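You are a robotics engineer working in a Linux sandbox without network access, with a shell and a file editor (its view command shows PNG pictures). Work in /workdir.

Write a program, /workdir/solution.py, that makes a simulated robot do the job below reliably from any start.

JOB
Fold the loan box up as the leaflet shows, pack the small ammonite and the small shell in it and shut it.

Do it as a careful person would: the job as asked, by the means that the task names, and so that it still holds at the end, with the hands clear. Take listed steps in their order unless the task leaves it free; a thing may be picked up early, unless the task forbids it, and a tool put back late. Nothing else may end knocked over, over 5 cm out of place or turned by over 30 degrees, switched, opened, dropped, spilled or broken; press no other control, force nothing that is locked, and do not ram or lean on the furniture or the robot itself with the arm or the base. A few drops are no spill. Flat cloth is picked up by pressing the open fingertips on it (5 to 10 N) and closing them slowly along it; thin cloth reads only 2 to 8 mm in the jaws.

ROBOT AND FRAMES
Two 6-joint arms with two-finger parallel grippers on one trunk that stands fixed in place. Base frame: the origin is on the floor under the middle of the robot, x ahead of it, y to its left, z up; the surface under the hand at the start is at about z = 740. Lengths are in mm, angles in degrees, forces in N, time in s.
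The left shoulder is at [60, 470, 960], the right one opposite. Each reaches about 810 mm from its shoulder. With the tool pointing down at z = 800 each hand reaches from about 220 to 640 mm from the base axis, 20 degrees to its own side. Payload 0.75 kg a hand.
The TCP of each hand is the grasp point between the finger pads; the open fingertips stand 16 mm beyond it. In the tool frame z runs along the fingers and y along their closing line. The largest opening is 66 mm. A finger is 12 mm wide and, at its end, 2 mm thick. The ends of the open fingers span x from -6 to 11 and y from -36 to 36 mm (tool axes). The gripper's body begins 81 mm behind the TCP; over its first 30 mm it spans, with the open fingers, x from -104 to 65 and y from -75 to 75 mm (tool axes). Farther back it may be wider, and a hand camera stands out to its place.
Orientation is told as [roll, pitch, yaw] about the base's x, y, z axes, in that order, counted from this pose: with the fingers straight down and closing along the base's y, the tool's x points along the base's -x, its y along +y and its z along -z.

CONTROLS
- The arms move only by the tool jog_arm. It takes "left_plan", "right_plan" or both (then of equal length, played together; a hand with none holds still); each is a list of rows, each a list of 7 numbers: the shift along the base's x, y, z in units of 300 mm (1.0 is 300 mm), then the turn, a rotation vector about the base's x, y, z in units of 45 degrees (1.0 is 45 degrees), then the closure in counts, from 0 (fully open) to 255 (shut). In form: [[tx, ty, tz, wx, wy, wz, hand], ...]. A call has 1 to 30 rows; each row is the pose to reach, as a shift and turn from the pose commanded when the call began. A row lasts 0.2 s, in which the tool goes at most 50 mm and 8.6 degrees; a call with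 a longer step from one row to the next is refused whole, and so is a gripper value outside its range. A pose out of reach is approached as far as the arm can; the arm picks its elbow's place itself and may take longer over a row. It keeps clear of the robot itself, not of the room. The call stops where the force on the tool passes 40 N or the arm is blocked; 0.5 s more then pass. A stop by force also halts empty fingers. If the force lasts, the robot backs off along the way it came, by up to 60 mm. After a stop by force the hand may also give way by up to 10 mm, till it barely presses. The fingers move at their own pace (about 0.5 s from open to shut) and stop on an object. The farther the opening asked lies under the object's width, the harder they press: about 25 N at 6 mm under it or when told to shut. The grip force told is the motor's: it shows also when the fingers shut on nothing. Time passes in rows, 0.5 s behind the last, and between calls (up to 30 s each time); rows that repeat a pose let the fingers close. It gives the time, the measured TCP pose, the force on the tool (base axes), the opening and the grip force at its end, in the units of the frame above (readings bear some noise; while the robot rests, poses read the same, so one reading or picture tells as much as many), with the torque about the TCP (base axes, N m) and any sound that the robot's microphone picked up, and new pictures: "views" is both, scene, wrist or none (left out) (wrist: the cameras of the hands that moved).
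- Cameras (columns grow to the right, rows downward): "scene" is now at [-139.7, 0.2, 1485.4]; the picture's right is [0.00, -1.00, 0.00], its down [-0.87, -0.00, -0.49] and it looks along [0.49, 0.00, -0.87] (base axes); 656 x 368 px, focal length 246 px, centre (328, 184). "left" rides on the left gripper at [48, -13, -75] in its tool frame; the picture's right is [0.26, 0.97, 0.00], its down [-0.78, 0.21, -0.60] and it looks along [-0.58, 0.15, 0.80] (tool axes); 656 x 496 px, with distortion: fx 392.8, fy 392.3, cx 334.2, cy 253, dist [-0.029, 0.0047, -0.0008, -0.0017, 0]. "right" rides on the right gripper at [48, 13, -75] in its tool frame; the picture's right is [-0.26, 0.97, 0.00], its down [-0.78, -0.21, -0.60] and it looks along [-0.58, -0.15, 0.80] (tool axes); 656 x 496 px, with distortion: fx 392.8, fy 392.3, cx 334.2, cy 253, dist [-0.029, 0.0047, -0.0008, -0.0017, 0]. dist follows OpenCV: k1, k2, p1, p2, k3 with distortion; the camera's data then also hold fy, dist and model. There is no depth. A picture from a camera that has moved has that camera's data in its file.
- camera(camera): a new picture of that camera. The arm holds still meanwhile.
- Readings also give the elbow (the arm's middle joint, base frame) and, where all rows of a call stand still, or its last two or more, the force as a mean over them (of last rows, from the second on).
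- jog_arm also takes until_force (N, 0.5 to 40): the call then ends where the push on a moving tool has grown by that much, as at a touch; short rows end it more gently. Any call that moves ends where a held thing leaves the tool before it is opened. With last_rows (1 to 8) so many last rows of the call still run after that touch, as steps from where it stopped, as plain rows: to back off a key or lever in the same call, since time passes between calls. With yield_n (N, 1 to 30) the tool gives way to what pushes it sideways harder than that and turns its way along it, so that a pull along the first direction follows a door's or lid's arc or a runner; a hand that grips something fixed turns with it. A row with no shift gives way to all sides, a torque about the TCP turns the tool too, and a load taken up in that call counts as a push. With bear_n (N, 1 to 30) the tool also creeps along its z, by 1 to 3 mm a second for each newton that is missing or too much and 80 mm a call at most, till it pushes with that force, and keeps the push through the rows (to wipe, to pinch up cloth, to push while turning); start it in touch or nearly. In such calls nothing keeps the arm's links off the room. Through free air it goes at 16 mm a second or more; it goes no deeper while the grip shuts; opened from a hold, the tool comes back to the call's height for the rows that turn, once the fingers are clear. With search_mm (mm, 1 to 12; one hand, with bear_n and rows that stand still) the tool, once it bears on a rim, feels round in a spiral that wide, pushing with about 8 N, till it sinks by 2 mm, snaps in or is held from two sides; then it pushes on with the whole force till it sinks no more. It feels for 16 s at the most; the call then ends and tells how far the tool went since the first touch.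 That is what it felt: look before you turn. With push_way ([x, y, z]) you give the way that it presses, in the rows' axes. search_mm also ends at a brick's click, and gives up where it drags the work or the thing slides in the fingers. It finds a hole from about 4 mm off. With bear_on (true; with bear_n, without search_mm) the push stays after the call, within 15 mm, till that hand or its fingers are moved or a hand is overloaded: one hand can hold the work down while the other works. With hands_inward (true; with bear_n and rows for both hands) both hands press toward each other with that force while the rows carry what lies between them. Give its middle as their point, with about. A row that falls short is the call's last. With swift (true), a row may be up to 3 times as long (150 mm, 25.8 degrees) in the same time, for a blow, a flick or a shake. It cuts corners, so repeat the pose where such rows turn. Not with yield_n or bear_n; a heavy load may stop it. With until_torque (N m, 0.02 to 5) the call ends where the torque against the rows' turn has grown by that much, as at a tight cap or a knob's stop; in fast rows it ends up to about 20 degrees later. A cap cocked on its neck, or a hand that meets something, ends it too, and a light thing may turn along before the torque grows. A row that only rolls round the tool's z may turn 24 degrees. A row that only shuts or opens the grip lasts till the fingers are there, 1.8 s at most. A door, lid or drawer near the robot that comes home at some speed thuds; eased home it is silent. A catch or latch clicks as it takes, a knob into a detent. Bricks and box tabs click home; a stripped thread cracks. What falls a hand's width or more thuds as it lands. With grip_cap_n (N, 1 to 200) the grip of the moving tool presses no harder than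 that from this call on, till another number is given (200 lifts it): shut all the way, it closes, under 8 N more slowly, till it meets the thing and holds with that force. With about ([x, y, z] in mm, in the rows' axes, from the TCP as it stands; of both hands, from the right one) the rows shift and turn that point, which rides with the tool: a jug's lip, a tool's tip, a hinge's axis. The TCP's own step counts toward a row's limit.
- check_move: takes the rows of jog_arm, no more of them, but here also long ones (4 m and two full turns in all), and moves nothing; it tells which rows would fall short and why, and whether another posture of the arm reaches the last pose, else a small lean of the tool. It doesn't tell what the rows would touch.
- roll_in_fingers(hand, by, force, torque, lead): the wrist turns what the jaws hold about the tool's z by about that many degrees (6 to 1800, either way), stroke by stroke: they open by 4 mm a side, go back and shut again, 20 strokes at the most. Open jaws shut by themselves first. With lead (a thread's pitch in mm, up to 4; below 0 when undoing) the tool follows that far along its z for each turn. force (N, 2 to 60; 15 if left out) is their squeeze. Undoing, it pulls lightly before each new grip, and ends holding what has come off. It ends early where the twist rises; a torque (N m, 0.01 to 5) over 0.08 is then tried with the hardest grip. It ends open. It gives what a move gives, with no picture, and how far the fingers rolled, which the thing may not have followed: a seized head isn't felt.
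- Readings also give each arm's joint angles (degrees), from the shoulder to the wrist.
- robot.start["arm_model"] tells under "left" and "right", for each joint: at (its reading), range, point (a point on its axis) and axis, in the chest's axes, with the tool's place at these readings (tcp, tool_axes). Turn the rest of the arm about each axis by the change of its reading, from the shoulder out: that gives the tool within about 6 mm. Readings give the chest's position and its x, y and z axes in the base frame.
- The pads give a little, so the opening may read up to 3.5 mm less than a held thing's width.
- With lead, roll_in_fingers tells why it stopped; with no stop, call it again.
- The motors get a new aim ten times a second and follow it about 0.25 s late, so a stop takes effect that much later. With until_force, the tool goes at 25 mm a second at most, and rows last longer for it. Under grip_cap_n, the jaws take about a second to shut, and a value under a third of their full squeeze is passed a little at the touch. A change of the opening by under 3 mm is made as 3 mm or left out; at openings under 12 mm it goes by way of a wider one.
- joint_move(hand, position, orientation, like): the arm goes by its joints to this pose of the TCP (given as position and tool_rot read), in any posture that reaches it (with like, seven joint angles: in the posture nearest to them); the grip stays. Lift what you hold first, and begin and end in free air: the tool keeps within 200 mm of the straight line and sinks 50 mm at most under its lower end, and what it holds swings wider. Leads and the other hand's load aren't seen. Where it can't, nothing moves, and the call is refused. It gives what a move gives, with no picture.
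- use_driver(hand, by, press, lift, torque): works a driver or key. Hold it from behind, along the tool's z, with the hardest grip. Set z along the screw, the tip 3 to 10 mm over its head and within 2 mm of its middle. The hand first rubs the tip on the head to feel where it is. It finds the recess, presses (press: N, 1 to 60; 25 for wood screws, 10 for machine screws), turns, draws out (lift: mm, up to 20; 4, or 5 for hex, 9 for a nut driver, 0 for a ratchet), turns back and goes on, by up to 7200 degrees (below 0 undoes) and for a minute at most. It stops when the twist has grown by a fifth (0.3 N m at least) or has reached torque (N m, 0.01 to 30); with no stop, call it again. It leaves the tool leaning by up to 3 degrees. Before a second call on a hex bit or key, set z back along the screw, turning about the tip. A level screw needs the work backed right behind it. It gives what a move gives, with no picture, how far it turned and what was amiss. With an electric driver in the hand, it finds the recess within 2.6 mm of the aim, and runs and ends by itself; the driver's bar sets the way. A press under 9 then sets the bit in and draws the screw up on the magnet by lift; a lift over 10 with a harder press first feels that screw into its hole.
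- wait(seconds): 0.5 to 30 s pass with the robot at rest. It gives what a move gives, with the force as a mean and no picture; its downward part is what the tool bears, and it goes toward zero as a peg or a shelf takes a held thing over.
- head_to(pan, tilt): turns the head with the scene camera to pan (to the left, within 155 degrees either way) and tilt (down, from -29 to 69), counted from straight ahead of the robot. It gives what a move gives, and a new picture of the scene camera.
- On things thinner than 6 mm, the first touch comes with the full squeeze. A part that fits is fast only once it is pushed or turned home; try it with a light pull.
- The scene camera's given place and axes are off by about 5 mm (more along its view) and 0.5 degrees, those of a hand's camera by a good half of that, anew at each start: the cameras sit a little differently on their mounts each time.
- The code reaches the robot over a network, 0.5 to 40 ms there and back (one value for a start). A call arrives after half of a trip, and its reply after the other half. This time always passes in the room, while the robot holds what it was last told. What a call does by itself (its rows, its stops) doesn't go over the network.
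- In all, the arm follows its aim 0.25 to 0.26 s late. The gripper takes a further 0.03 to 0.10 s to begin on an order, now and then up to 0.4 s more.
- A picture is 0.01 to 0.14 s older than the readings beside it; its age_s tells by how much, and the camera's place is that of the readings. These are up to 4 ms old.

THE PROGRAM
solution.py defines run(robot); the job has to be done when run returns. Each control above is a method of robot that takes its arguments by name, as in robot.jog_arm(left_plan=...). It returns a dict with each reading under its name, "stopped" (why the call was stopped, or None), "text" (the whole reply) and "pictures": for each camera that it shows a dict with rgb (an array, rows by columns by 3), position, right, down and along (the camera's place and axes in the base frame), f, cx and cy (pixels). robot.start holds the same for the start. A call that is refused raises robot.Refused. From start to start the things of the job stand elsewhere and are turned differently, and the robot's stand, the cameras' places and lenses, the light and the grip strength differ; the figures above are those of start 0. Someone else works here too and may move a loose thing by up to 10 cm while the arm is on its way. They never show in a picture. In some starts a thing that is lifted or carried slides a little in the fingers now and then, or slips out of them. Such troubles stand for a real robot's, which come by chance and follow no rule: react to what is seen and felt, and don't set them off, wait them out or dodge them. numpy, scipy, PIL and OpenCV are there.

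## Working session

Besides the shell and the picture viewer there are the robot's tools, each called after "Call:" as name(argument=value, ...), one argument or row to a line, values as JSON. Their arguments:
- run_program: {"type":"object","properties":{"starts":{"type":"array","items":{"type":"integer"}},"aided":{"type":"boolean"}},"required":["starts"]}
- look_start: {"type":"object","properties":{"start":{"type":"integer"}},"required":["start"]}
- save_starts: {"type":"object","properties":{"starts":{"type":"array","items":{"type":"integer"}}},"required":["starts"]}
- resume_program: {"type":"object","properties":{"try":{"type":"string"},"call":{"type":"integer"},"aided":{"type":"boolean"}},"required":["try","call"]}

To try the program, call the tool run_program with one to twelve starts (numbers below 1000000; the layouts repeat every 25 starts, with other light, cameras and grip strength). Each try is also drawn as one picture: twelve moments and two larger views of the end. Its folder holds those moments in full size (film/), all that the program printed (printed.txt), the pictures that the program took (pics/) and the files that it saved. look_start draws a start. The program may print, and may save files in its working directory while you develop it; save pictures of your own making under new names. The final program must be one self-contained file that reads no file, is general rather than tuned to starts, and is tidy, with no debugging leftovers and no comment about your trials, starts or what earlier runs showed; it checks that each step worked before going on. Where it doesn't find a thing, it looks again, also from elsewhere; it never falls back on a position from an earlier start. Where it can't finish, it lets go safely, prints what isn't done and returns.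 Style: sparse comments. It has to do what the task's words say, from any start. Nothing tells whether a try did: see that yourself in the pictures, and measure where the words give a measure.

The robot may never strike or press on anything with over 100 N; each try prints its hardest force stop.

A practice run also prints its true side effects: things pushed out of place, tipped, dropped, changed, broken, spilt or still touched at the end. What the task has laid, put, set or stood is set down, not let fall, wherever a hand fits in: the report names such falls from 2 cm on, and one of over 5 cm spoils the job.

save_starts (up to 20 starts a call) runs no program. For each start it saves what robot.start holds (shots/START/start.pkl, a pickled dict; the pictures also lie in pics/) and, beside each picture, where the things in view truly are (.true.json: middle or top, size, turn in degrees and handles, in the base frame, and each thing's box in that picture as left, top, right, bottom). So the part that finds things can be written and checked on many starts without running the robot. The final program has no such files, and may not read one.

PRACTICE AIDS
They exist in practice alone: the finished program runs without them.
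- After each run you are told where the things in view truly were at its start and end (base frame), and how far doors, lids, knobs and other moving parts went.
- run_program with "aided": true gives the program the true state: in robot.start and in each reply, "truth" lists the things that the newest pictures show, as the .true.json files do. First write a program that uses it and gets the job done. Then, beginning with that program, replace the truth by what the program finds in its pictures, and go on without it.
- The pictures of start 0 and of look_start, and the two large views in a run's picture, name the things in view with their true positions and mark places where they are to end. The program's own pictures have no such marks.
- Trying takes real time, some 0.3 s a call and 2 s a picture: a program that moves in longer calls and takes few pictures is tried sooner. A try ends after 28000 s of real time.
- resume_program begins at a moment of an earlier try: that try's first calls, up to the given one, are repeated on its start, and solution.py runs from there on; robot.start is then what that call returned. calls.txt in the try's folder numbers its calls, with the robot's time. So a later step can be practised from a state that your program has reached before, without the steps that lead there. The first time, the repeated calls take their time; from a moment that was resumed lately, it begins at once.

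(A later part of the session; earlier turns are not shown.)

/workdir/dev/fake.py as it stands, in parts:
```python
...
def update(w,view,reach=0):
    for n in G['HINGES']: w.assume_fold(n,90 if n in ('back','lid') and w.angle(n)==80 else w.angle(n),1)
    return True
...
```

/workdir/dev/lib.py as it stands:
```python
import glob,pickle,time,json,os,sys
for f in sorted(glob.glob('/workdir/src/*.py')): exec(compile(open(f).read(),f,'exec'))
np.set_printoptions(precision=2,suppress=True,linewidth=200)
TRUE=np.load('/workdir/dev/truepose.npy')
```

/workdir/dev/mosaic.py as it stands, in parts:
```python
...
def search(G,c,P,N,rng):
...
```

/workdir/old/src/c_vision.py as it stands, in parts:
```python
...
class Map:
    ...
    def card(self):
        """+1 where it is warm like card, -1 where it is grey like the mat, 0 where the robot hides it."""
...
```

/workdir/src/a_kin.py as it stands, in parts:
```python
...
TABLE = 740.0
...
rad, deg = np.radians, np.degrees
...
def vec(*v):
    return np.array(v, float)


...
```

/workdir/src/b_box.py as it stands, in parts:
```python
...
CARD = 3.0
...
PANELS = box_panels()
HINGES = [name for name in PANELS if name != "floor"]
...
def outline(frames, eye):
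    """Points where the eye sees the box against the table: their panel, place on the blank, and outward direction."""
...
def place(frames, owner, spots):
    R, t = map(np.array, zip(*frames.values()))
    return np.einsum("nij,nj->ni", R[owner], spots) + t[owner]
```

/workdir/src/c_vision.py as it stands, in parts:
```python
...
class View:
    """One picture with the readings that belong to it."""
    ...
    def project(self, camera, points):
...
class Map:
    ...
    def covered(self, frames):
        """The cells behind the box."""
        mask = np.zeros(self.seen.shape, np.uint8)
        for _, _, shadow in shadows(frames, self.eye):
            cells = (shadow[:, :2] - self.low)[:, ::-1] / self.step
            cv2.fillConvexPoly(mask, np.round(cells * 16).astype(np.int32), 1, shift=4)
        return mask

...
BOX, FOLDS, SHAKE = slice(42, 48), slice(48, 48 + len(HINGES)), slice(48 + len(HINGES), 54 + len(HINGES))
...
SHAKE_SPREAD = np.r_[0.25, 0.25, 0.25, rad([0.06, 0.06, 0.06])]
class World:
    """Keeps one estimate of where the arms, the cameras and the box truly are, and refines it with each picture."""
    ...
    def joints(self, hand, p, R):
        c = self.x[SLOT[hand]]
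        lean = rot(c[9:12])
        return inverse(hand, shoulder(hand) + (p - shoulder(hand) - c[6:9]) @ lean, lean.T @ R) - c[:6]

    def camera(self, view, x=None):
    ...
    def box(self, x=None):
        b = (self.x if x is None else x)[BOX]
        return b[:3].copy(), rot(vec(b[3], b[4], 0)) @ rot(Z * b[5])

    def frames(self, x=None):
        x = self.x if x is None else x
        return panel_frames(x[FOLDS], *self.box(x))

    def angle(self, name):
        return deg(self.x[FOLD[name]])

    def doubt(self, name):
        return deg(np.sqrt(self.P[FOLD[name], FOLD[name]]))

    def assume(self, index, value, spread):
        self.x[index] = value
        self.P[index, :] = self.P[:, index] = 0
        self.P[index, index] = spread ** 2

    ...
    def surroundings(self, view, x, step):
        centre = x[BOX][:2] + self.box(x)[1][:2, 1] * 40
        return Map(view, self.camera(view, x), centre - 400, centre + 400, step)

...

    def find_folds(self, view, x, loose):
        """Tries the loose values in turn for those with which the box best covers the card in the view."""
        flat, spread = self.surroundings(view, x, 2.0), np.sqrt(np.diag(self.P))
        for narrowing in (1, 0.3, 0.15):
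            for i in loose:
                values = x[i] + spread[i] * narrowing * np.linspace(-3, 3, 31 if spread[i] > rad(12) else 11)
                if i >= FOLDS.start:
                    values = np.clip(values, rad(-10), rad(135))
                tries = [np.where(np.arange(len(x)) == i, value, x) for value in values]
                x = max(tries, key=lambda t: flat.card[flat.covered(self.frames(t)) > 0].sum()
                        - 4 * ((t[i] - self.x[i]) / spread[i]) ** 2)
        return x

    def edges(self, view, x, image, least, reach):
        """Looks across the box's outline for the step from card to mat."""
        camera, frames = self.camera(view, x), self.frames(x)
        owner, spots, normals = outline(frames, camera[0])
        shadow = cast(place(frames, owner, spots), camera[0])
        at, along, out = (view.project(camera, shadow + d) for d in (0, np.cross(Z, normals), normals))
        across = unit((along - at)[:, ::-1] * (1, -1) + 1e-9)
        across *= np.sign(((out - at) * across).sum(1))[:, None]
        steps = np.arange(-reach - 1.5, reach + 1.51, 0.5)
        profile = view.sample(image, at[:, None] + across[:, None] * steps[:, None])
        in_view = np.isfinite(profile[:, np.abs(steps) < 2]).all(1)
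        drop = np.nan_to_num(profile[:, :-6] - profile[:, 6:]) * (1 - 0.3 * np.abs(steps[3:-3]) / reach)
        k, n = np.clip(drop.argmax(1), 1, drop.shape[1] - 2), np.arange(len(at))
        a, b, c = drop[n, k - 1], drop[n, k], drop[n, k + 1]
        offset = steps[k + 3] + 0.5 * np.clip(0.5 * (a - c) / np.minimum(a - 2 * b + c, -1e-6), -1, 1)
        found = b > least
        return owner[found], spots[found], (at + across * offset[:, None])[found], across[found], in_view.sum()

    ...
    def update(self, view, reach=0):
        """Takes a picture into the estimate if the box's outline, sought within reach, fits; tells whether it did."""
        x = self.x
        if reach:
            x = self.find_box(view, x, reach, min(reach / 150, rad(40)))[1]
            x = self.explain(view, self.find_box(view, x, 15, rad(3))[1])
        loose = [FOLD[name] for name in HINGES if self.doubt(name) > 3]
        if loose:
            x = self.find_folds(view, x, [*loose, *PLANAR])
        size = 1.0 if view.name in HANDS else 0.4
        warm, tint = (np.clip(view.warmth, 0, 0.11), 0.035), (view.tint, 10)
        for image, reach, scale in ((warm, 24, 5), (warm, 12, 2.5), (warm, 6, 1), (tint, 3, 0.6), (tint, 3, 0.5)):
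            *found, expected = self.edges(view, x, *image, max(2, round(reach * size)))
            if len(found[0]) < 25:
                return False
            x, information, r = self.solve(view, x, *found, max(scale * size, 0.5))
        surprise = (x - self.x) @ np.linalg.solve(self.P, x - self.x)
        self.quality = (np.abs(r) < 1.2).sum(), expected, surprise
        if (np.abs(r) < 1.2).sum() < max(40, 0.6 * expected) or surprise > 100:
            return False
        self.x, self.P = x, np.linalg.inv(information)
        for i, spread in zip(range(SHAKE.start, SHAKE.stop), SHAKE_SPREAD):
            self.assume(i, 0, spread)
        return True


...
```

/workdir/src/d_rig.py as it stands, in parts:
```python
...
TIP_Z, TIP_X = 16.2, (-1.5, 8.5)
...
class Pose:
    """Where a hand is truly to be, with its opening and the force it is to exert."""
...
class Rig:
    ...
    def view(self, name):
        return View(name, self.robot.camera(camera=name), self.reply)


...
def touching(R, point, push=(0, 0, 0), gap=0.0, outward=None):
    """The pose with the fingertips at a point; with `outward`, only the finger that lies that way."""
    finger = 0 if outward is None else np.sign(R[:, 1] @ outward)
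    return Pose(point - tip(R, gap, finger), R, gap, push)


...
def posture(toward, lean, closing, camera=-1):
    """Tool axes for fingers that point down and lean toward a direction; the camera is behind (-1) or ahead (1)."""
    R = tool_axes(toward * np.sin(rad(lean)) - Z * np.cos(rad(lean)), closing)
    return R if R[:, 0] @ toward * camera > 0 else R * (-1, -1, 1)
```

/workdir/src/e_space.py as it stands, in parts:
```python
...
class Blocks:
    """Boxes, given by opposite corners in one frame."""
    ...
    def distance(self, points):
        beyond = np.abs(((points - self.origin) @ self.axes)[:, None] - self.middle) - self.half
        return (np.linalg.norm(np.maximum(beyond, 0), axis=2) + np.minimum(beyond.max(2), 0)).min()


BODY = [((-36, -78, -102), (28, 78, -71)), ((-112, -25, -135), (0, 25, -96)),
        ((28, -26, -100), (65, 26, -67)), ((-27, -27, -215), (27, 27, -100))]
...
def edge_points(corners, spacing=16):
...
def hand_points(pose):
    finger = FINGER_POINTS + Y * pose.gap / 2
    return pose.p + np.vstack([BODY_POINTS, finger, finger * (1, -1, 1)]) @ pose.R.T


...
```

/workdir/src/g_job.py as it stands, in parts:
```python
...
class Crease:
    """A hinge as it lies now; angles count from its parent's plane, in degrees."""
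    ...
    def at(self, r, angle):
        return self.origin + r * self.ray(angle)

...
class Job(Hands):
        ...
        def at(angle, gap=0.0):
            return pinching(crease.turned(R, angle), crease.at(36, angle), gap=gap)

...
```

```bash
cd /workdir && grep -v '^  !' runs/049_start12/log.txt | grep -v 'settle\| travel ' | cut -c1-150 | head -90
```

```text
  335 drag box=(397,97,-180) 
 see338 r 30 ok 191 191 5 box[-2.8  8.1] 0.6 top=90~3(86)
 see345 r 30 ok 227 229 0 box[-2.3  8.5] 0.7 top=90~3(86)
  348 pry   r tip[ 94.7 184.9   9.6] e[ 0.6 -0.6 -1.3] F[1.2 0.9 0.6] g66.0
  349 pry   r tip[ 95.  185.4   9.1] e[ 0.9 -0.1 -1.8] F[-1.3 -1.5 -1.5] g66.0
  350 pry   r tip[ 94.5 184.5  10.2] e[ 0.4 -1.1 -0.7] F[-0.2 -0.8 -1.9] g66.0
  351 pry   r tip[ 94.1 183.9  10.9] e[ 0.1 -1.6 -0.1] F[-1.  -2.  -1.3] g66.0
  352 pry   r tip[ 95.  186.9   4.1] e[ 2.9  1.2 -1.8] F[ 2.8  6.  13.3] g66.0
  353 pry NW=34  l tip[-54.5 174.6   3.1] e[-0.1 -3.8 -0.6] F[-7.7  1.9 12.6] g19.4 r tip[ 76.4 187.7  27.3] e[ 2.3  2.  -7.7] F[10.4 -1.  -0.5] g66.0
  354 pry NW=12  l tip[-55.  175.    3.1] e[-0.5 -3.3 -0.6] F[-0.7 -0.3 16.4] g20.0 r tip[ 89.  183.2  39.9] e[ 2.7 -2.2 -0.9] F[-2.  -2.  -2.1] g66.0
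  355 sweep   r tip[ 95.3 184.5  11.2] e[ 1.4 -1.1  0.3] F[-0.  -0.2  0.6] g66.0
  356 sweep   r tip[ 42.  187.5  11.7] e[ 0.1  1.9 -3.1] F[1.8 1.9 0.7] g14.3
  358 sweep   r tip[ 59.6 185.8  34.7] e[-0.5  0.3 -1.1] F[-2.6 -1.6 -2.3] g48.2
  359 sweep   r tip[ 66.4 184.9  78.8] e[ 1.2 -0.6 -2. ] F[-1.  -0.7 -2.3] g48.2
 see362 r 30 ok 225 246 1 box[-2.6  8.4] 0.5 top=90~3(86) NW=82~1(13)
  365 sweep   r tip[ 73.8 185.6  34.6] e[ 0.9  0.1 -0.6] F[ 1.3 -1.4  0.5] g57.0
  366 sweep   r tip[ 41.8 188.2   9.9] e[-0.1  2.5 -4.9] F[1.7 1.7 0.4] g14.1
  368 sweep   r tip[ 59.5 184.9  34.3] e[-0.6 -0.6 -1.5] F[-1.8 -2.  -1.5] g48.4
  369 sweep   r tip[ 64.2 187.2  79.5] e[-0.9  1.8 -1.3] F[-0.1 -0.3 -1.3] g48.4
 see372 r 30 ok 224 239 0 box[-2.9  8.4] 0.6 top=90~3(86) NW=82~1(13)
  375 sweep   r tip[ 72.7 186.   34.6] e[-0.2  0.5 -0.6] F[0.1 0.7 0.3] g57.0
  376 sweep   r tip[ 42.6 188.9   8.8] e[ 0.7  3.2 -6. ] F[2.1 1.9 2.3] g14.1
  378 sweep   r tip[ 60.5 185.2  34.2] e[ 0.3 -0.3 -1.7] F[-1.7 -1.3 -1.5] g49.1
  379 sweep   r tip[ 65.6 183.7  78.5] e[ 0.5 -1.8 -2.4] F[-1.2 -0.8 -0.7] g49.1
 see382 r 30 ok 217 240 0 box[-2.6  8.5] 0.5 top=90~3(86) NW=85~1(13)
  383 let_go box=(397,94,-179) 
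 see391 r 30 ok 240 258 1 box[-2.2  8.6] 0.6 top=90~3(86) NW=86~1(13)
  393 pry   r tip[ -1.3 263.    8.9] e[-1.2 -0.3 -0.7] F[-0.2 -0.2  1.4] g64.0
  394 pry   r tip[  0.2 263.1   8.8] e[ 0.2 -0.2 -0.8] F[-0.1  0.8 -1.2] g64.0
  395 pry   r tip[  0.3 263.1   8.8] e[ 0.3 -0.2 -0.8] F[-0.4  0.  -1.8] g64.0
  396 pry   r tip[  0.3 263.1   8.8] e[ 0.3 -0.2 -0.8] F[ 0.2  0.4 -1.3] g64.0
  397 pry   r tip[  2.  262.8   1.9] e[ 1.9  1.4 -2.7] F[1.6 3.8 8.3] g64.0
  398 pry flap=46  l tip[ -0.1 147.4   2.7] e[-0.6 -3.  -1.2] F[  1.3 -13.8  27.2] g20.0 r tip[  1.  242.8  32.4] e[ 0.8  0.2 -1.9] F[ 0.2 13.1  7. ] 
  399 pry flap=20  l tip[ -0.4 147.8   2.8] e[-0.9 -2.6 -1.1] F[ 3.1 -6.2 31.9] g20.0 r tip[ -0.3 255.8  39. ] e[-0.3  0.5 -0.9] F[-1.1 -1.2 -1.5] g64
  400 sweep   r tip[ -0.6 262.7  11.4] e[-0.6 -0.2  1.7] F[-0.8  0.6  2. ] g64.0
  401 sweep flap=95  r tip[ -2.  227.2  33.5] e[-2.   0.7 -1.5] F[-3.1  0.5 -1.9] g36.3
  403 sweep flap=54  r tip[ -0.5 237.9  27.3] e[-0.5 -1.7  1. ] F[-1.9 -1.5 -1.5] g66.0
  404 sweep   r tip[  1.4 243.4  69. ] e[ 1.3 -1.3 -2.4] F[-0.7 -0.6 -0.8] g66.0
 see406 r 30 ok 206 228 1 box[-1.9  8.9] 0.6 top=90~3(86) flap=52~1(54) NW=86~1(13)
  410 drag box=(353,107,-179) 
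 see412 r 30 ok 207 230 2 box[-2.4  8.1] 0.1 top=90~3(86) NW=85~3(13)
 see418 r 30 ok 205 237 0 box[-2.4  8.7] 0.1 top=90~3(86) NW=85~1(13)
  421 pry   r tip[-93.6 185.1   9.9] e[ 0.5 -0.7 -1. ] F[-1.  -1.3 -0.6] g66.0
  422 pry   r tip[-93.4 185.2   9.4] e[ 0.7 -0.6 -1.5] F[-4.  -1.7 -1.8] g66.0
  423 pry   r tip[-91.8 186.5   8.9] e[ 2.2  0.8 -2. ] F[-1.2 -2.6 -1.3] g66.0
  424 pry   r tip[-95.5 186.   11.4] e[-1.3  0.2  0.5] F[ 0.4  0.3 -2.1] g66.0
  425 pry   r tip[-92.7 189.6   4.2] e[-0.5  3.7 -1.6] F[-0.7  1.4 12.8] g65.6
  426 pry FW=43  l tip[ 32.4 177.1   3. ] e[ 0.2 -1.7 -0.9] F[10.1 -8.3 27.6] g20.2 r tip[-74.2 191.6  32.8] e[-0.3  5.8 -2.3] F[-14.4  -1.9   5.4] g6
  427 pry FW=17  l tip[ 32.3 176.8   2.7] e[ 0.  -2.  -1.1] F[ 2.4 -8.6 30.3] g20.2 r tip[-86.1 187.4  41.6] e[0.4 1.6 0.8] F[2.  2.3 0.2] g66.0
  428 sweep   r tip[-92.4 187.2  11.9] e[1.4 1.4 1.1] F[2.9 2.4 1.2] g66.0
  429 sweep FW=158  r tip[-42.1 187.8  14. ] e[-0.2  2.  -0.8] F[-1.5 -0.4  4.6] g13.9
  431 sweep FW=93  r tip[-58.3 185.9  36.2] e[1.9 0.1 0.4] F[2.9 1.9 1.1] g48.8
  432 sweep   r tip[-64.2 186.2  78.2] e[ 1.   0.3 -2.6] F[-0.2 -0.2 -1. ] g48.8
 see435 r 30 ok 192 220 0 box[-2.2  8.4] 0.6 top=90~3(86) NW=85~1(13) FW=93~0(93)
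== s8 call 435 t=978 front=89 top=86 inner=93 flap=54 NS=89 NFE=90 NBE=87 NW=13 FS=89 FFE=90 FBE=87 FW=93 box=(354,106,-180) ammonite=(383,266,751) sh
  436 let_go box=(354,105,-180) 
 see441 l 30 ok 197 243 2 box[-3.1  7.7] 0.6 top=90~3(86) NW=85~3(13)
  444 pick   l tip[-127.6 -159.    35.6] e[-1.1  2.1  1.7] F[-0.6  0.5  1.2] g63.8
  445 pick   l tip[-128.6 -161.1   34.7] e[-2.1 -0.   0.7] F[-3.   1.3 -1.5] g63.8
  446 pick   l tip[-127.  -161.8   35.7] e[-0.5 -0.7  1.7] F[-3.1  1.8 -0.8] g63.8
  447 pick   l tip[-127.1 -162.2    3.9] e[-0.6 -1.1 -0. ] F[-0.5  0.4 -0.4] g63.8
  448 pick   l tip[-127.1 -161.9    3.1] e[-0.6 -0.7 -0.8] F[ 0.2 -1.6  2.3] g48.0
  449 stow shell=(392,116,813)  l tip[-38.4  -9.3  64.8] e[-0.3 -1.3 -0.7] F[ 2.5 -2.4 -0.7] g48.0
  450 set_down shell=(392,116,764)  l tip[-38.   -8.8  15.8] e[ 0.  -0.7  0.8] F[-0.6  0.4  0.2] g48.0
  451 set_down shell=(392,116,754)  l tip[-38.4  -8.5   6. ] e[-0.3 -0.5  0. ] F[ 0.1 -0.8  0.9] g48.0
  452 set_down   l tip[-38.7  -8.2   5.8] e[-0.6 -0.3 -0.2] F[-0.8  0.9  0.7] g59.8
  453 set_down   l tip[-38.1  -7.5  76.5] e[-0.2  0.5  0.5] F[-0.5  0.  -1.8] g59.8
 see458 l 30 ok 229 274 0 box[-3.1  7.4] 0.6 top=90~3(86) NW=85~3(13)
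  461 pick   l tip[ -29.5 -161.1   33.3] e[-0.3 -1.  -0.6] F[0.9 1.  1.1] g66.0
  462 pick   l tip[ -28.8 -160.9    3.6] e[ 0.4 -0.9 -0.4] F[0.  0.3 0.9] g66.0
  463 pick   l tip[ -29.7 -161.6    3.6] e[-0.4 -1.6 -0.3] F[-0.2  0.8  1.4] g47.5
  464 stow ammonite=(317,114,813)  l tip[37.7 -8.5 64.9] e[-0.3 -0.5 -0.6] F[ 2.  -2.3 -0.4] g47.5
  465 set_down ammonite=(317,115,763)  l tip[38.1 -9.  15.5] e[ 0.1 -1.   0.5] F[-0.5  0.3 -0.5] g47.5
  466 set_down ammonite=(317,115,754)  l tip[38.1 -9.   6.5] e[ 0.2 -1.   0.5] F[-0.1 -0.5  0.4] g47.5
  467 set_down   l tip[38.9 -8.9  6.3] e[ 0.9 -1.   0.3] F[-0.1 -0.7  0.8] g59.6
  468 set_down   l tip[36.9 -8.  77.1] e[-1.1  0.1  1.1] F[ 0.4 -0.3 -1. ] g59.6
 see470 l 30 ok 246 291 0 box[-3.1  7.5] 0.6 top=90~3(86) NW=85~3(13)
== s9 call 470 t=1045 front=89 top=86 inner=93 flap=54 NS=89 NFE=90 NBE=87 NW=13 FS=89 FFE=90 FBE=87 FW=93 box=(354,105,-180) ammonite=(317,115,754) s
  473 hold   l tip[-0.9 47.8  9.9] e[-0.9 -1.7  0.3] F[-2.4  2.  -2.8] g19.6
  474 hold   l tip[-0.2 48.7 10.2] e[-0.3 -0.8  0.6] F[ 1.4 -1.1  0.2] g19.6
  475 hold   l tip[ 1.1 46.7  2.4] e[ 1.  -2.7 -1.2] F[ 1.2 -5.4 21.7] g19.6
 see477 r 30 ok 206 225 1 box[-2.2  8.3] 0.6 top=90~3(86) NW=85~1(13)
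  479 lift_lid   r tip[  0.  253.6   8.8] e[-0.   0.1 -0.7] F[1.9 2.2 2. ] g31.9
  480 lift_lid   r tip[ -1.1 254.1   8.2] e[-1.   0.5 -1.3] F[1.4 3.9 2.1] g2.0
  481 lift_lid back=33 lid=10 flap=47  r tip[ -0.9 206.4 123.5] e[-0.8 -0.1  0.1] F[ 2.2  0.3 -2.9] g2.0
  483 lift_lid back=15 lid=2 flap=51  r tip[ -0.7 245.1  59.8] e[-0.7  1.3 -0.1] F[-1.8  0.3  0.4] g2.0
  484 withdraw back=12 lid=0  r tip[  2.2 255.6 106.8] e[ 2.2 -1.4 -0.6] F[-1.1 -0.7 -2. ] g15.8
 see486 r 30 ok 204 222 1 box[-3.2  8.9] 0.7 top=90~3(86) back=11~0(12) NW=85~3(13)
  487 let_go ammonite=(317,113,754) shell=(392,114,754) 
  489 hold   l tip[  3.7 -70.4  47.5] e[ 3.5 -4.7 -5. ] F[ 3.4 -1.5 19. ] g18.9
```

View /workdir/runs/049_start12/film.png

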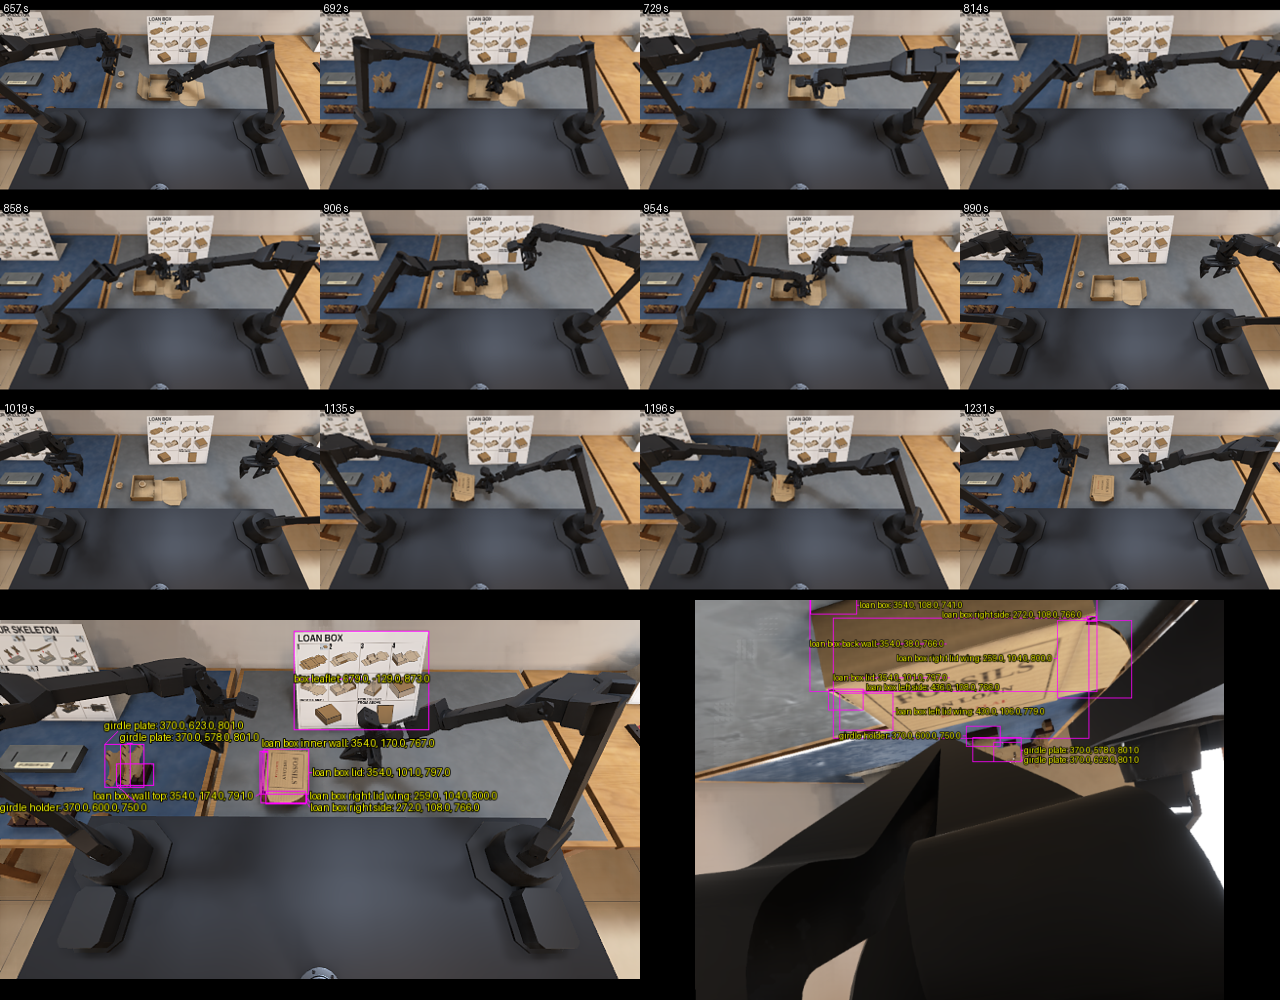

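```bash
cd /workdir && cat dev/dbg.py; grep -v '^  !' runs/049_start12/log.txt | grep -v 'settle\| travel ' | cut -c1-190 | tail -n +91
```

```text
import pickle
np.set_printoptions(precision=1,suppress=True,linewidth=200)
class Spy:
    def __init__(s,robot): s.r=robot; s.start=robot.start; s.Refused=robot.Refused; s.log=[]; s.n=0; s.truth={}; s.see(robot.start)
    def see(s,r):
        for t in r.get('truth') or []: s.truth[t['name']]=t
        s.fresh={t['name'] for t in r.get('truth') or []}
    def __getattr__(s,name):
        def f(**kw):
            r=getattr(s.r,name)(**kw); s.n+=1; s.see(r); s.log.append((name,kw,r))
            odd=[l for l in r['text'].split('\n') if not l.startswith(('left_','right_','time','chest','head','left joints','right joints','stops so far'))]
            if odd and odd!=['taken'] and odd!=['']: print(f'   [{s.n}]',' | '.join(odd)[:330])
            return r
        return f
    def folds(s,all=False):
        return {n[9:].replace('right ','r').replace('left ','l'):round(t['now']) for n,t in s.truth.items() if 'now' in t and n.startswith('loan') and (all or n in s.fresh) and abs(t['now'])>.6}
    def box(s):
        t=s.truth.get('loan box'); return (t['centre'],t['yaw'],t['tilt']) if t else (0,0,0)
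def save_state(rig,spy,name):
    pickle.dump(dict(world=rig.world.__dict__,servo={h:s.__dict__ for h,s in rig.servo.items()},goal={h:g.__dict__ for h,g in rig.goal.items()}),open(name+'.pkl','wb')); print('STATE',name,'call',spy.n)
def load_state(rig,path):
    d=pickle.load(open(path,'rb')); rig.world.__dict__.update(d['world'])
    for h in HANDS: rig.servo[h].__dict__.update(d['servo'][h]); rig.goal[h].__dict__.update(d['goal'][h])
def lean(az,tilt,closing):
    a,t=rad(az),rad(tilt); return tool_axes((np.sin(t)*np.cos(a),np.sin(t)*np.sin(a),-np.cos(t)),vec(*closing))
def resume(robot,path):
    spy=Spy(robot); rig=Rig.__new__(Rig); rig.robot=spy; rig.reply=robot.start
    rig.world=World.__new__(World); rig.servo={h:Servo.__new__(Servo) for h in HANDS}; rig.goal={h:Pose.__new__(Pose) for h in HANDS}
    load_state(rig,'/workdir/runs/'+path+'.pkl'); return spy,rig
def fresh(robot,cal='cal1'):
    spy=Spy(robot); rig=Rig(spy); rig.world.x,rig.world.P=pickle.load(open(f'/workdir/dev/{cal}.pkl','rb'))
    rig.goal={h:rig.pose(h) for h in HANDS}; return spy,rig
def natural(w,hand,p,R):
    """of the two ways round, the one with the wrist less rolled"""
    return min((R,R@rot(Z*np.pi)),key=lambda A: abs(w.joints(hand,p,A)[5]+w.joints(hand,p,A)[3]*np.cos(w.joints(hand,p,A)[4])))
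def travel(rig,hand,pose,height=860,above=25):
    a=rig.goal[hand]; up=lambda s: s.shifted(Z*max(0,height-s.p[2]))
    rig.move(hand,up(a),up(pose),pose.shifted(Z*above),step=40)
PARK={'left':Pose((320,330,950),DOWN),'right':Pose((320,-400,950),DOWN)}
  490 swing_lid front=91  l tip[  4.  -69.7  47.5] e[ 3.8 -4.1 -5.1] F[ 1.8 -5.  17.5] g19.4
  492 swing_lid back=22 lid=4  r tip[ -0.9 228.3  52.6] e[-0.8 -1.7  0.3] F[-0.8  0.6 -1.7] g0.0
  493 swing_lid back=90 lid=43  r tip[ -2.3  -4.3 127.1] e[-2.2  7.2  5.1] F[1.5 3.9 0. ] g0.0
  494 swing_lid lid=47  r tip[ -2.6 -11.3 124.3] e[-2.6  0.2  2.3] F[-2.5 -2.8  1.8] g0.0
  495 swing_lid front=89 box=(355,103,-180)  l tip[  -0.5 -174.9   68.9] e[-0.4  0.6  1.1] F[-2.1  1.9 -1.7] g19.6
  496 swing_lid lid=67 NBE=90 FBE=90  r tip[ 2.5  3.5 80.8] e[ 2.4 -3.2 -0.6] F[-1.6 -2.4 -0.4] g0.0
 see499 l 30 ok 125 155 1 box[-3.4  7.2] 0.6 top=90~3(86) lid=67~1(67) flap=51~5(52) NW=85~3(13)
  501 tuck_flap   l tip[ -0.3 -50.4  97.4] e[-0.2 -0.7 -0.2] F[ 1.9 -2.6  0.5] g47.5
  502 tuck_flap   l tip[ -0.2 -50.9  91.9] e[-0.2 -0.9 -0.1] F[-1.1  3.2 -1.5] g44.7
  503 tuck_flap   r tip[-0.2 74.1 31.1] e[-0.2 -1.3  3.2] F[1.8 1.6 1.2] g0.0
  504 tuck_flap   r tip[ 0.2 73.5 28.2] e[ 0.2 -1.8  0.3] F[0.7 1.6 1.2] g0.0
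  505 tuck_flap   r tip[ 0.6 73.9 27.6] e[ 0.6 -1.4 -0.2] F[-1.1 -1.9 -1.3] g0.0
  506 tuck_flap   r tip[-0.3 74.3 27.7] e[-0.3 -1.  -0.2] F[-0.9 -1.  -1.5] g0.0
  507 insist flap=101  l tip[  0.1 -42.6  82.9] e[ 0.1 -1.4 -0.9] F[ 0.4 -3.7  2.6] g29.0 r tip[-0.7 73.1 27.3] e[-0.7 -0.4 -0.5] F[1.5 5.9 0.8] g0.0
  508 insist lid=77 flap=97  l tip[  0.6 -47.1  63.2] e[ 0.6 -0.4 -1.1] F[-0.2 -1.4  2.3] g32.1
  509 insist NW=6  l tip[  2.2 -47.3  72.9] e[ 2.   0.7 -1.1] F[ 1.8 -0.8  3.4] g31.9 r tip[ 1.7 75.7 25.8] e[ 1.7 -0.7 -2.1] F[-1.9 -2.4 -1.8] g0.0
  510 insist lid=90 flap=90  l tip[  0.9 -51.   49.5] e[ 0.9 -0.  -1.1] F[-1.1  1.6 13.2] g32.1
  512 tuck_flap lid=84 flap=94 box=(354,105,-180)  l tip[  0.3 -51.3  91.9] e[ 0.4 -0.4  1.4] F[ 0.2  0.5 -2.2] g31.9
  513 tuck_flap NW=-6  r tip[ -1.1 161.8 116.1] e[-1.1 -1.5  0.2] F[-1.2 -1.7 -1.8] g0.0
 see515 l 30 ok 166 181 0 box[-3.5  7.3] 0.8 top=90~3(86) back=89~0(89) lid=84~1(84) flap=85~3(94) NW=85~3(-6)
  518 hold   l tip[  1.9 -66.7  57.2] e[ 1.7 -1.1 -1.5] F[ 2.5 -0.5  2. ] g20.2
  519 hold   l tip[ -0.4 -65.6  59.8] e[-0.5 -0.1  1. ] F[ 0.3 -0.2 -2.3] g20.2
  520 hold   l tip[  3.1 -70.7  48. ] e[ 2.9 -5.1 -4.6] F[ 4.2 -2.2 22.8] g19.8
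  521 swing_lid   l tip[  3.3 -70.8  48. ] e[ 3.  -5.1 -4.6] F[ 2.8 -2.9 18.1] g20.0
  523 swing_lid   r tip[ -2.  -40.3  66.8] e[-2.   0.3 -0.6] F[1.9 4.1 0.7] g0.0
  524 swing_lid   l tip[  -1.8 -175.8   69. ] e[-1.8 -0.3  1.3] F[-1.7  1.3 -1.5] g20.2
  525 swing_lid   r tip[-0.1  7.4 75.7] e[-0.1  0.6 -5.6] F[-1.8 -2.5 -1.7] g0.0
 see528 l 30 ok 146 173 16 box[-3.7  7.5] 0.7 top=90~3(86) lid=83~1(85) flap=85~6(93) NS=86~2(89) NW=85~3(-6)
  530 tuck_flap   l tip[ -0.2 -48.   91.2] e[-0.2 -1.3  0.6] F[ 2.5 -1.8  0.8] g43.8
  531 tuck_flap   l tip[  0.3 -47.8  90. ] e[ 0.3 -0.9 -0.6] F[ 1.7 -1.3  1.1] g43.8
  532 tuck_flap   l tip[  0.3 -46.8  84. ] e[ 0.3 -0.9 -2. ] F[-1.5  0.   1.9] g37.8
  533 tuck_flap   r tip[-2.8 76.1 28.6] e[-2.6  0.7  0.7] F[1.8 2.9 1.1] g0.0
  534 tuck_flap   r tip[-2.1 74.9 28.3] e[-1.9 -0.5  0.4] F[1.7 0.5 1.6] g0.0
  535 tuck_flap   r tip[-0.5 74.8 27.6] e[-0.4 -0.6 -0.3] F[1.3 1.7 1.7] g0.0
  536 insist box=(354,108,-180) ammonite=(317,118,754) shell=(392,119,754)  l tip[  3.2 -37.5  82.8] e[ 3.2  3.6 -1. ] F[-0.5 -0.1  0.7] g31.9 r tip[ 2.2 70.9 28.9] e[ 2.2 -2.5  1.1] F[1.2 2
  537 insist lid=90 flap=89  l tip[  2.8 -42.6  64.6] e[2.7 4.  0.3] F[-1.3  2.1  4. ] g31.5
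  538 insist   l tip[  1.  -49.4  71.1] e[ 0.8 -1.5 -2.9] F[ 1.4 -2.  -0.4] g31.9 r tip[ 1.5 75.1 26.7] e[ 1.5 -1.3 -1.2] F[-1.2 -1.9 -2.8] g0.0
  539 insist lid=92  l tip[  1.4 -52.3  49.4] e[ 1.4 -1.4 -1.2] F[ 1.6  0.8 14.5] g31.7
  541 tuck_flap lid=87 flap=92 NW=-8  l tip[ -0.3 -50.9  92. ] e[-0.2 -0.1  1.4] F[ 0.4  1.4 -1.8] g31.9
  542 tuck_flap   r tip[  0.3 161.1 116.8] e[ 0.2 -2.3  0.9] F[-1.3 -1.6 -2.5] g0.0
 see544 l 30 ok 153 166 1 box[-3.5  8. ] 0.6 top=90~3(86) back=88~0(88) lid=86~1(87) flap=85~3(92) NS=85~2(89) NW=85~3(-8)
== s10 call 544 t=1231 front=89 top=86 inner=93 back=88 lid=87 flap=92 NS=89 NFE=90 NBE=89 NW=-8 FS=89 FFE=90 FBE=89 FW=93 box=(354,108,-180) ammonite=(317,118,754) shell=(392,119,754)
```

```bash
cd /workdir && cat > dev/vw.py <<'E'
# usage: vw.py file... : replays a saved view through the present vision code and draws the result
exec(open('/workdir/dev/lib.py').read())
SHORT={n:(''.join(w[0] for w in n.split()).upper() if ' ' in n else n) for n in HINGES}
def load(f):
    raw,before,reach,t=pickle.load(open(f,'rb')); w=World.__new__(World); w.__dict__.update(before[2]); return View(*raw),w,reach,t,raw[1]['pictures'][raw[0]]['rgb']
def draw(v,w,rgb):
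    im=np.ascontiguousarray(rgb[...,::-1]).copy(); cam=w.camera(v); fr=w.frames(); o,s,n=outline(fr,cam[0])
    for p in v.project(cam,place(fr,o,s)): cv2.circle(im,tuple(np.round(p).astype(int)),1,(0,255,0),-1)
    return im
if __name__=='__main__':
    ims=[]
    for f in sys.argv[1:]:
        v,w,reach,t,rgb=load(f); loose=[n for n in HINGES if w.doubt(n)>3]; pri={n:(round(w.angle(n)),round(w.doubt(n))) for n in loose}; w.quality=0
        ok=w.update(v,reach); print(f,ok,w.quality,[(SHORT[n],pri[n],round(w.angle(n)),round(w.doubt(n)),t.get(SHORT[n])) for n in loose])
        ims.append(draw(v,w,rgb))
    while len(ims)%2 and len(ims)>1: ims.append(ims[0]*0)
    cv2.imwrite('/workdir/m.png',ims[0] if len(ims)==1 else np.vstack([np.hstack(ims[i:i+2]) for i in range(0,len(ims),2)]))
E
python3 dev/vw.py runs/049_start12/view362_30.pkl runs/049_start12/view470_30.pkl
```

```text
runs/049_start12/view362_30.pkl True (np.int64(225), np.int64(246), np.float64(0.7802551970424145)) [('NW', (94, 35), 82, 1, 13)]
runs/049_start12/view470_30.pkl True (np.int64(246), np.int64(291), np.float64(0.31488830541478585)) []
```

View /workdir/m.png

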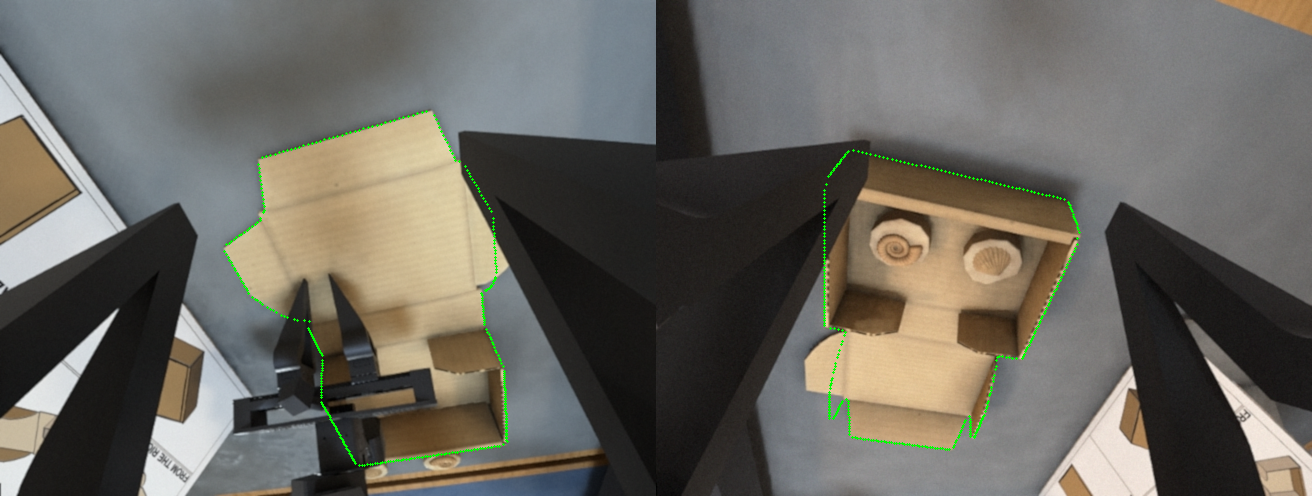

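```bash
cd /workdir && python3 - <<'E'
p='src/c_vision.py'; s=open(p).read()
a=s.index("    def find_folds(self"); b=s.index("    def edges(self")
s=s[:a]+'''    def odds(self, flat, x, i, values):
        """How likely each value for one entry of the state is, by the card that the box then covers."""
        fits = [flat.card[flat.covered(self.frames(np.where(np.arange(len(x)) == i, value, x))) > 0].sum() for value in values]
        logs = np.array(fits) / 10 - 0.5 * (values - self.x[i]) ** 2 / self.P[i, i]
        return np.exp(logs - logs.max()) / np.exp(logs - logs.max()).sum()

    def choices(self, i, about, narrowing=1.0):
        spread = np.sqrt(self.P[i, i])
        values = about + spread * narrowing * np.linspace(-3, 3, 41 if i >= FOLDS.start and spread > rad(12) else 13)
        return np.unique(np.clip(values, rad(-10), rad(135))) if i >= FOLDS.start else values

    def find_folds(self, view, x, loose):
        """Tries the loose values in turn for those with which the box best covers the card in the view."""
        flat, x = self.surroundings(view, x, 2.0), x.copy()
        for narrowing in (1, 0.3, 0.15):
            for i in loose:
                values = self.choices(i, x[i], narrowing)
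                x[i] = values[self.odds(flat, x, i, values).argmax()]
        return x

    def unclear_folds(self, view, x, loose):
        """The hinges for which the view allows quite other angles too, each with its mean and spread."""
        flat = self.surroundings(view, x, 2.0)
        for i in loose:
            values = self.choices(i, self.x[i])
            odds = self.odds(flat, x, i, values)
            spread = np.sqrt(odds @ (values - x[i]) ** 2)
            if spread > rad(6):
                yield i, odds @ values, max(rad(4), np.sqrt(odds @ (values - odds @ values) ** 2))

'''+s[b:]
s=s.replace('''        self.x, self.P = x, np.linalg.inv(information)
        for i, spread in zip(range(SHAKE.start, SHAKE.stop), SHAKE_SPREAD):
            self.assume(i, 0, spread)
''','''        unclear = list(self.unclear_folds(view, x, loose))
        self.x, self.P = x, np.linalg.inv(information)
        for entry in (*unclear, *zip(range(SHAKE.start, SHAKE.stop), np.zeros(6), SHAKE_SPREAD)):
            self.assume(*entry)
''')
open(p,'w').write(s)
E
python3 - <<'E'
exec(open('/workdir/dev/vw.py').read().replace("__name__=='__main__'","0"))
import re
fs=sorted(glob.glob('/workdir/runs/04[789]*/view*_30.pkl'),key=lambda f:(f.split('/')[3],int(re.search(r'view(\d+)',f)[1])))
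for f in fs:
    v,w,reach,t,rgb=load(f); loose=[n for n in HINGES if w.doubt(n)>3.3]; pri={n:(round(w.angle(n)),round(w.doubt(n))) for n in loose}; w.quality=0
    if not loose: continue
    t0=time.time(); ok=w.update(v,reach); print(f[14:],ok,[f"{SHORT[n]} {pri[n]} -> {w.angle(n):.0f}~{w.doubt(n):.0f} ({t.get(SHORT[n])})" for n in loose],f'{time.time()-t0:.1f}s')
E
```

```text
047_start1/view138_30.pkl True ['FS (87, 35) -> 80~0 (80)'] 0.4s
047_start1/view146_30.pkl True ['FS (89, 35) -> 84~0 (84)'] 0.3s
047_start1/view180_30.pkl True ['NS (87, 35) -> 4~1 (4)'] 0.3s
047_start1/view195_30.pkl True ['NS (87, 35) -> 79~0 (84)'] 0.4s
047_start1/view203_30.pkl True ['NS (89, 35) -> 74~1 (88)'] 0.4s
047_start1/view211_30.pkl True ['NS (91, 35) -> 52~6 (75)'] 0.3s
047_start1/view219_30.pkl True ['NS (91, 35) -> 53~6 (75)'] 0.4s
047_start1/view227_30.pkl True ['NS (91, 35) -> 42~7 (94)'] 0.4s
047_start12/view138_30.pkl True ['FS (87, 35) -> 80~0 (80)'] 0.4s
047_start12/view146_30.pkl True ['FS (89, 35) -> 83~0 (83)'] 0.4s
047_start12/view177_30.pkl True ['NS (87, 35) -> 2~1 (2)'] 0.3s
047_start12/view192_30.pkl True ['NS (87, 35) -> 81~0 (82)'] 0.4s
047_start12/view229_30.pkl True ['FBE (86, 30) -> 88~23 (87)'] 0.4s
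047_start12/view240_30.pkl True ['NBE (86, 30) -> 84~26 (88)'] 0.4s
047_start12/view260_30.pkl True ['FFE (86, 30) -> 91~23 (86)'] 0.4s
047_start12/view272_30.pkl True ['NFE (86, 30) -> 85~26 (87)'] 0.4s
047_start12/view290_30.pkl True ['front (41, 18) -> 39~1 (40)', 'inner (16, 8) -> 22~3 (21)'] 0.4s
048_start12/view301_30.pkl True ['front (27, 10) -> 25~1 (27)', 'top (50, 15) -> 53~4 (50)', 'inner (14, 5) -> 14~5 (15)'] 0.4s
049_start12/view362_30.pkl True ['NW (94, 35) -> 27~25 (13)'] 0.3s
049_start12/view372_30.pkl True ['NW (94, 35) -> 31~27 (13)'] 0.4s
049_start12/view382_30.pkl True ['NW (94, 35) -> 35~28 (13)'] 0.4s
049_start12/view406_30.pkl True ['flap (57, 35) -> 52~1 (54)'] 0.3s
049_start12/view435_30.pkl True ['FW (94, 35) -> 93~0 (93)'] 0.4s
049_start12/view486_30.pkl True ['back (14, 8) -> 11~0 (12)'] 0.3s
049_start12/view499_30.pkl True ['lid (68, 4) -> 67~1 (67)', 'flap (51, 6) -> 51~5 (52)'] 0.3s
049_start12/view515_30.pkl True ['back (80, 20) -> 89~0 (89)', 'lid (80, 20) -> 92~9 (84)'] 0.5s
049_start12/view528_30.pkl True ['lid (68, 4) -> 83~1 (85)', 'flap (85, 6) -> 85~6 (93)'] 0.3s
049_start12/view544_30.pkl True ['back (80, 20) -> 88~0 (88)', 'lid (80, 20) -> 95~9 (87)'] 0.5s
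```

```bash
cd /workdir && cat > dev/t.py <<'E'
exec(open('/workdir/dev/vw.py').read().replace("__name__=='__main__'","0"))
v,w,reach,t,rgb=load('runs/049_start12/view499_30.pkl'); w.update(v,30)
crease=Crease(w,'back'); R=posture(-crease.out,56,crease.axis)
point = crease.at(32, 90) + crease.out * (CARD / 2 + 2); p=Pose(point - R @ vec(TIP_X[0], 0, TIP_Z), R, 0)
for n,(A,t) in w.frames().items():
    pts=edge_points([PANELS[n].bounds],8)@A.T+t
    print(n,[round(Blocks([b],p.p,p.R).distance(pts)) for b in BODY],end='; ')
print(hand_points(p)[:,2].min()-TABLE, R)
E
python3 dev/t.py; grep -n '  !' runs/049_start12/log.txt | cut -c1-150 | head -20
```

```text
floor [107, 134, 103, 136]; front [204, 220, 227, 234]; top [198, 215, 222, 229]; inner [197, 214, 220, 228]; back [79, 104, 88, 108]; lid [79, 104, 88, 108]; flap [174, 176, 211, 204]; near side [83, 122, 108, 125]; near front ear [199, 215, 222, 229]; near back ear [80, 105, 89, 109]; near wing [84, 120, 107, 123]; far side [83, 121, 107, 124]; far front ear [199, 216, 222, 230]; far back ear [82, 107, 91, 111]; far wing [84, 120, 107, 123]; 24.055525955958274 [[ 0.01 -1.   -0.01]
 [-0.56 -0.01  0.83]
 [-0.83  0.   -0.56]]
1:  !335 ['raise_wings', 'arrange', 'drag'] left apart 99 platform 87 card -15
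4:  !343 ['hold', 'push', 'move'] left apart 169 platform 183 card 0 q2+2.9
13:  !353 ['raise_wings', 'fold', 'pry'] left apart 99 platform 183 card 0 q2+3.2
15:  !354 ['raise_wings', 'fold', 'pry'] left apart 99 platform 183 card 0 q2+3.1
25:  !366 ['sweep', 'push', 'move'] right apart 7 platform 55 card 46
27:  !368 ['sweep', 'push', 'move'] right apart 7 platform 62 card 46
34:  !376 ['sweep', 'push', 'move'] right apart 7 platform 55 card 46
36:  !378 ['sweep', 'push', 'move'] right apart 7 platform 62 card 46
40:  !383 ['let_go', 'push', 'move'] left apart 133 platform 183 card 0
42:  !384 ['hold', 'travel', 'move'] left apart 96 platform 131 card -6
43:  !385 ['fold', 'hold', 'settle'] left apart 165 platform 130 card -6
44:  !386 ['fold', 'hold', 'settle'] left apart 165 platform 130 card -6
45:  !387 ['fold', 'hold', 'settle'] left apart 165 platform 130 card -6
46:  !388 ['fold', 'hold', 'settle'] left apart 165 platform 130 card -6
47:  !389 ['hold', 'push', 'move'] left apart 168 platform 130 card -7
55:  !398 ['raise_wings', 'fold', 'pry'] left apart 99 platform 130 card -6
57:  !399 ['raise_wings', 'fold', 'pry'] left apart 99 platform 130 card -6
64:  !407 ['let_go', 'push', 'move'] left apart 146 platform 130 card -6
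65:  !408 ['drag', 'travel', 'move'] left apart 109 platform 126 card 2
66:  !410 ['raise_wings', 'arrange', 'drag'] left apart 99 platform 75 card -4
```

```bash
cd /workdir && cat > dev/t.py <<'E'
exec(open('/workdir/dev/vw.py').read().replace("__name__=='__main__'","0"))
v,w,reach,t,rgb=load('runs/049_start12/view391_30.pkl'); w.update(v,30)
o,B=w.box()
for x,y,lean in ((0,148,30),(-55,174,30),(-32,174,30),(32,174,30),(0,165,30),(0,165,24)):
  p=touching(posture(-Y,lean,X,1),o+B@vec(x,y,1.5),gap=20); print(x,y,lean,deg(w.joints('left',p.p,p.R)).round(),end=' ')
  for n,(A,t) in w.frames().items():
    pts=edge_points([PANELS[n].bounds],8)@A.T+t
    d=[round(Blocks([b],p.p,p.R).distance(pts)) for b in BODY]
    if min(d)<12: print(n,d,end='; ')
  print()
print({n:round(w.angle(n)) for n in HINGES})
E
python3 dev/t.py; sed -n '/def checked/,/return _play/p' dev/harness.py | tail -4
```

```text
0 148 30 [ 49.  55.  66.  33.  41. 120.] 
-55 174 30 [ 46.  71.  33.  27.  57. 127.] far side [35, -3, 99, 49]; 
-32 174 30 [ 48.  65.  45.  29.  51. 126.] 
32 174 30 [ 53.  55.  65.  31.  39. 125.] 
0 165 30 [ 50.  58.  60.  31.  43. 123.] 
0 165 24 [ 51.  60.  52.  22.  51. 132.] 
{'front': 91, 'top': 90, 'inner': 90, 'back': 0, 'lid': 0, 'flap': 0, 'near side': 89, 'near front ear': 90, 'near back ear': 87, 'near wing': 86, 'far side': 89, 'far front ear': 90, 'far back ear': 88, 'far wing': 0}
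        over=deg(np.maximum(JOINT_LOW-JOINT_PLAY-qs,qs-JOINT_HIGH-JOINT_PLAY).max(0))
        pts=np.vstack([edge_points([PANELS[n].bounds],8)@R.T+t for n,(R,t) in s.world.frames().items()]); card=min(Blocks(BODY,p.p,p.R).distance(pts) for p in path[::2]+path[-1:])
        if apart<8 or plat<8 or over.max()>0 or card<3: brief(f'  !{s.robot.n+1}',[x.name for x in traceback.extract_stack()][-4:-1],h,f'apart {apart:.0f} platform {plat:.0f} card {card:.0f}',*[f'q{i+1}+{v:.1f}' for i,v in enumerate(over) if v>0])
    return _play(s,paths,*a,**k)
```

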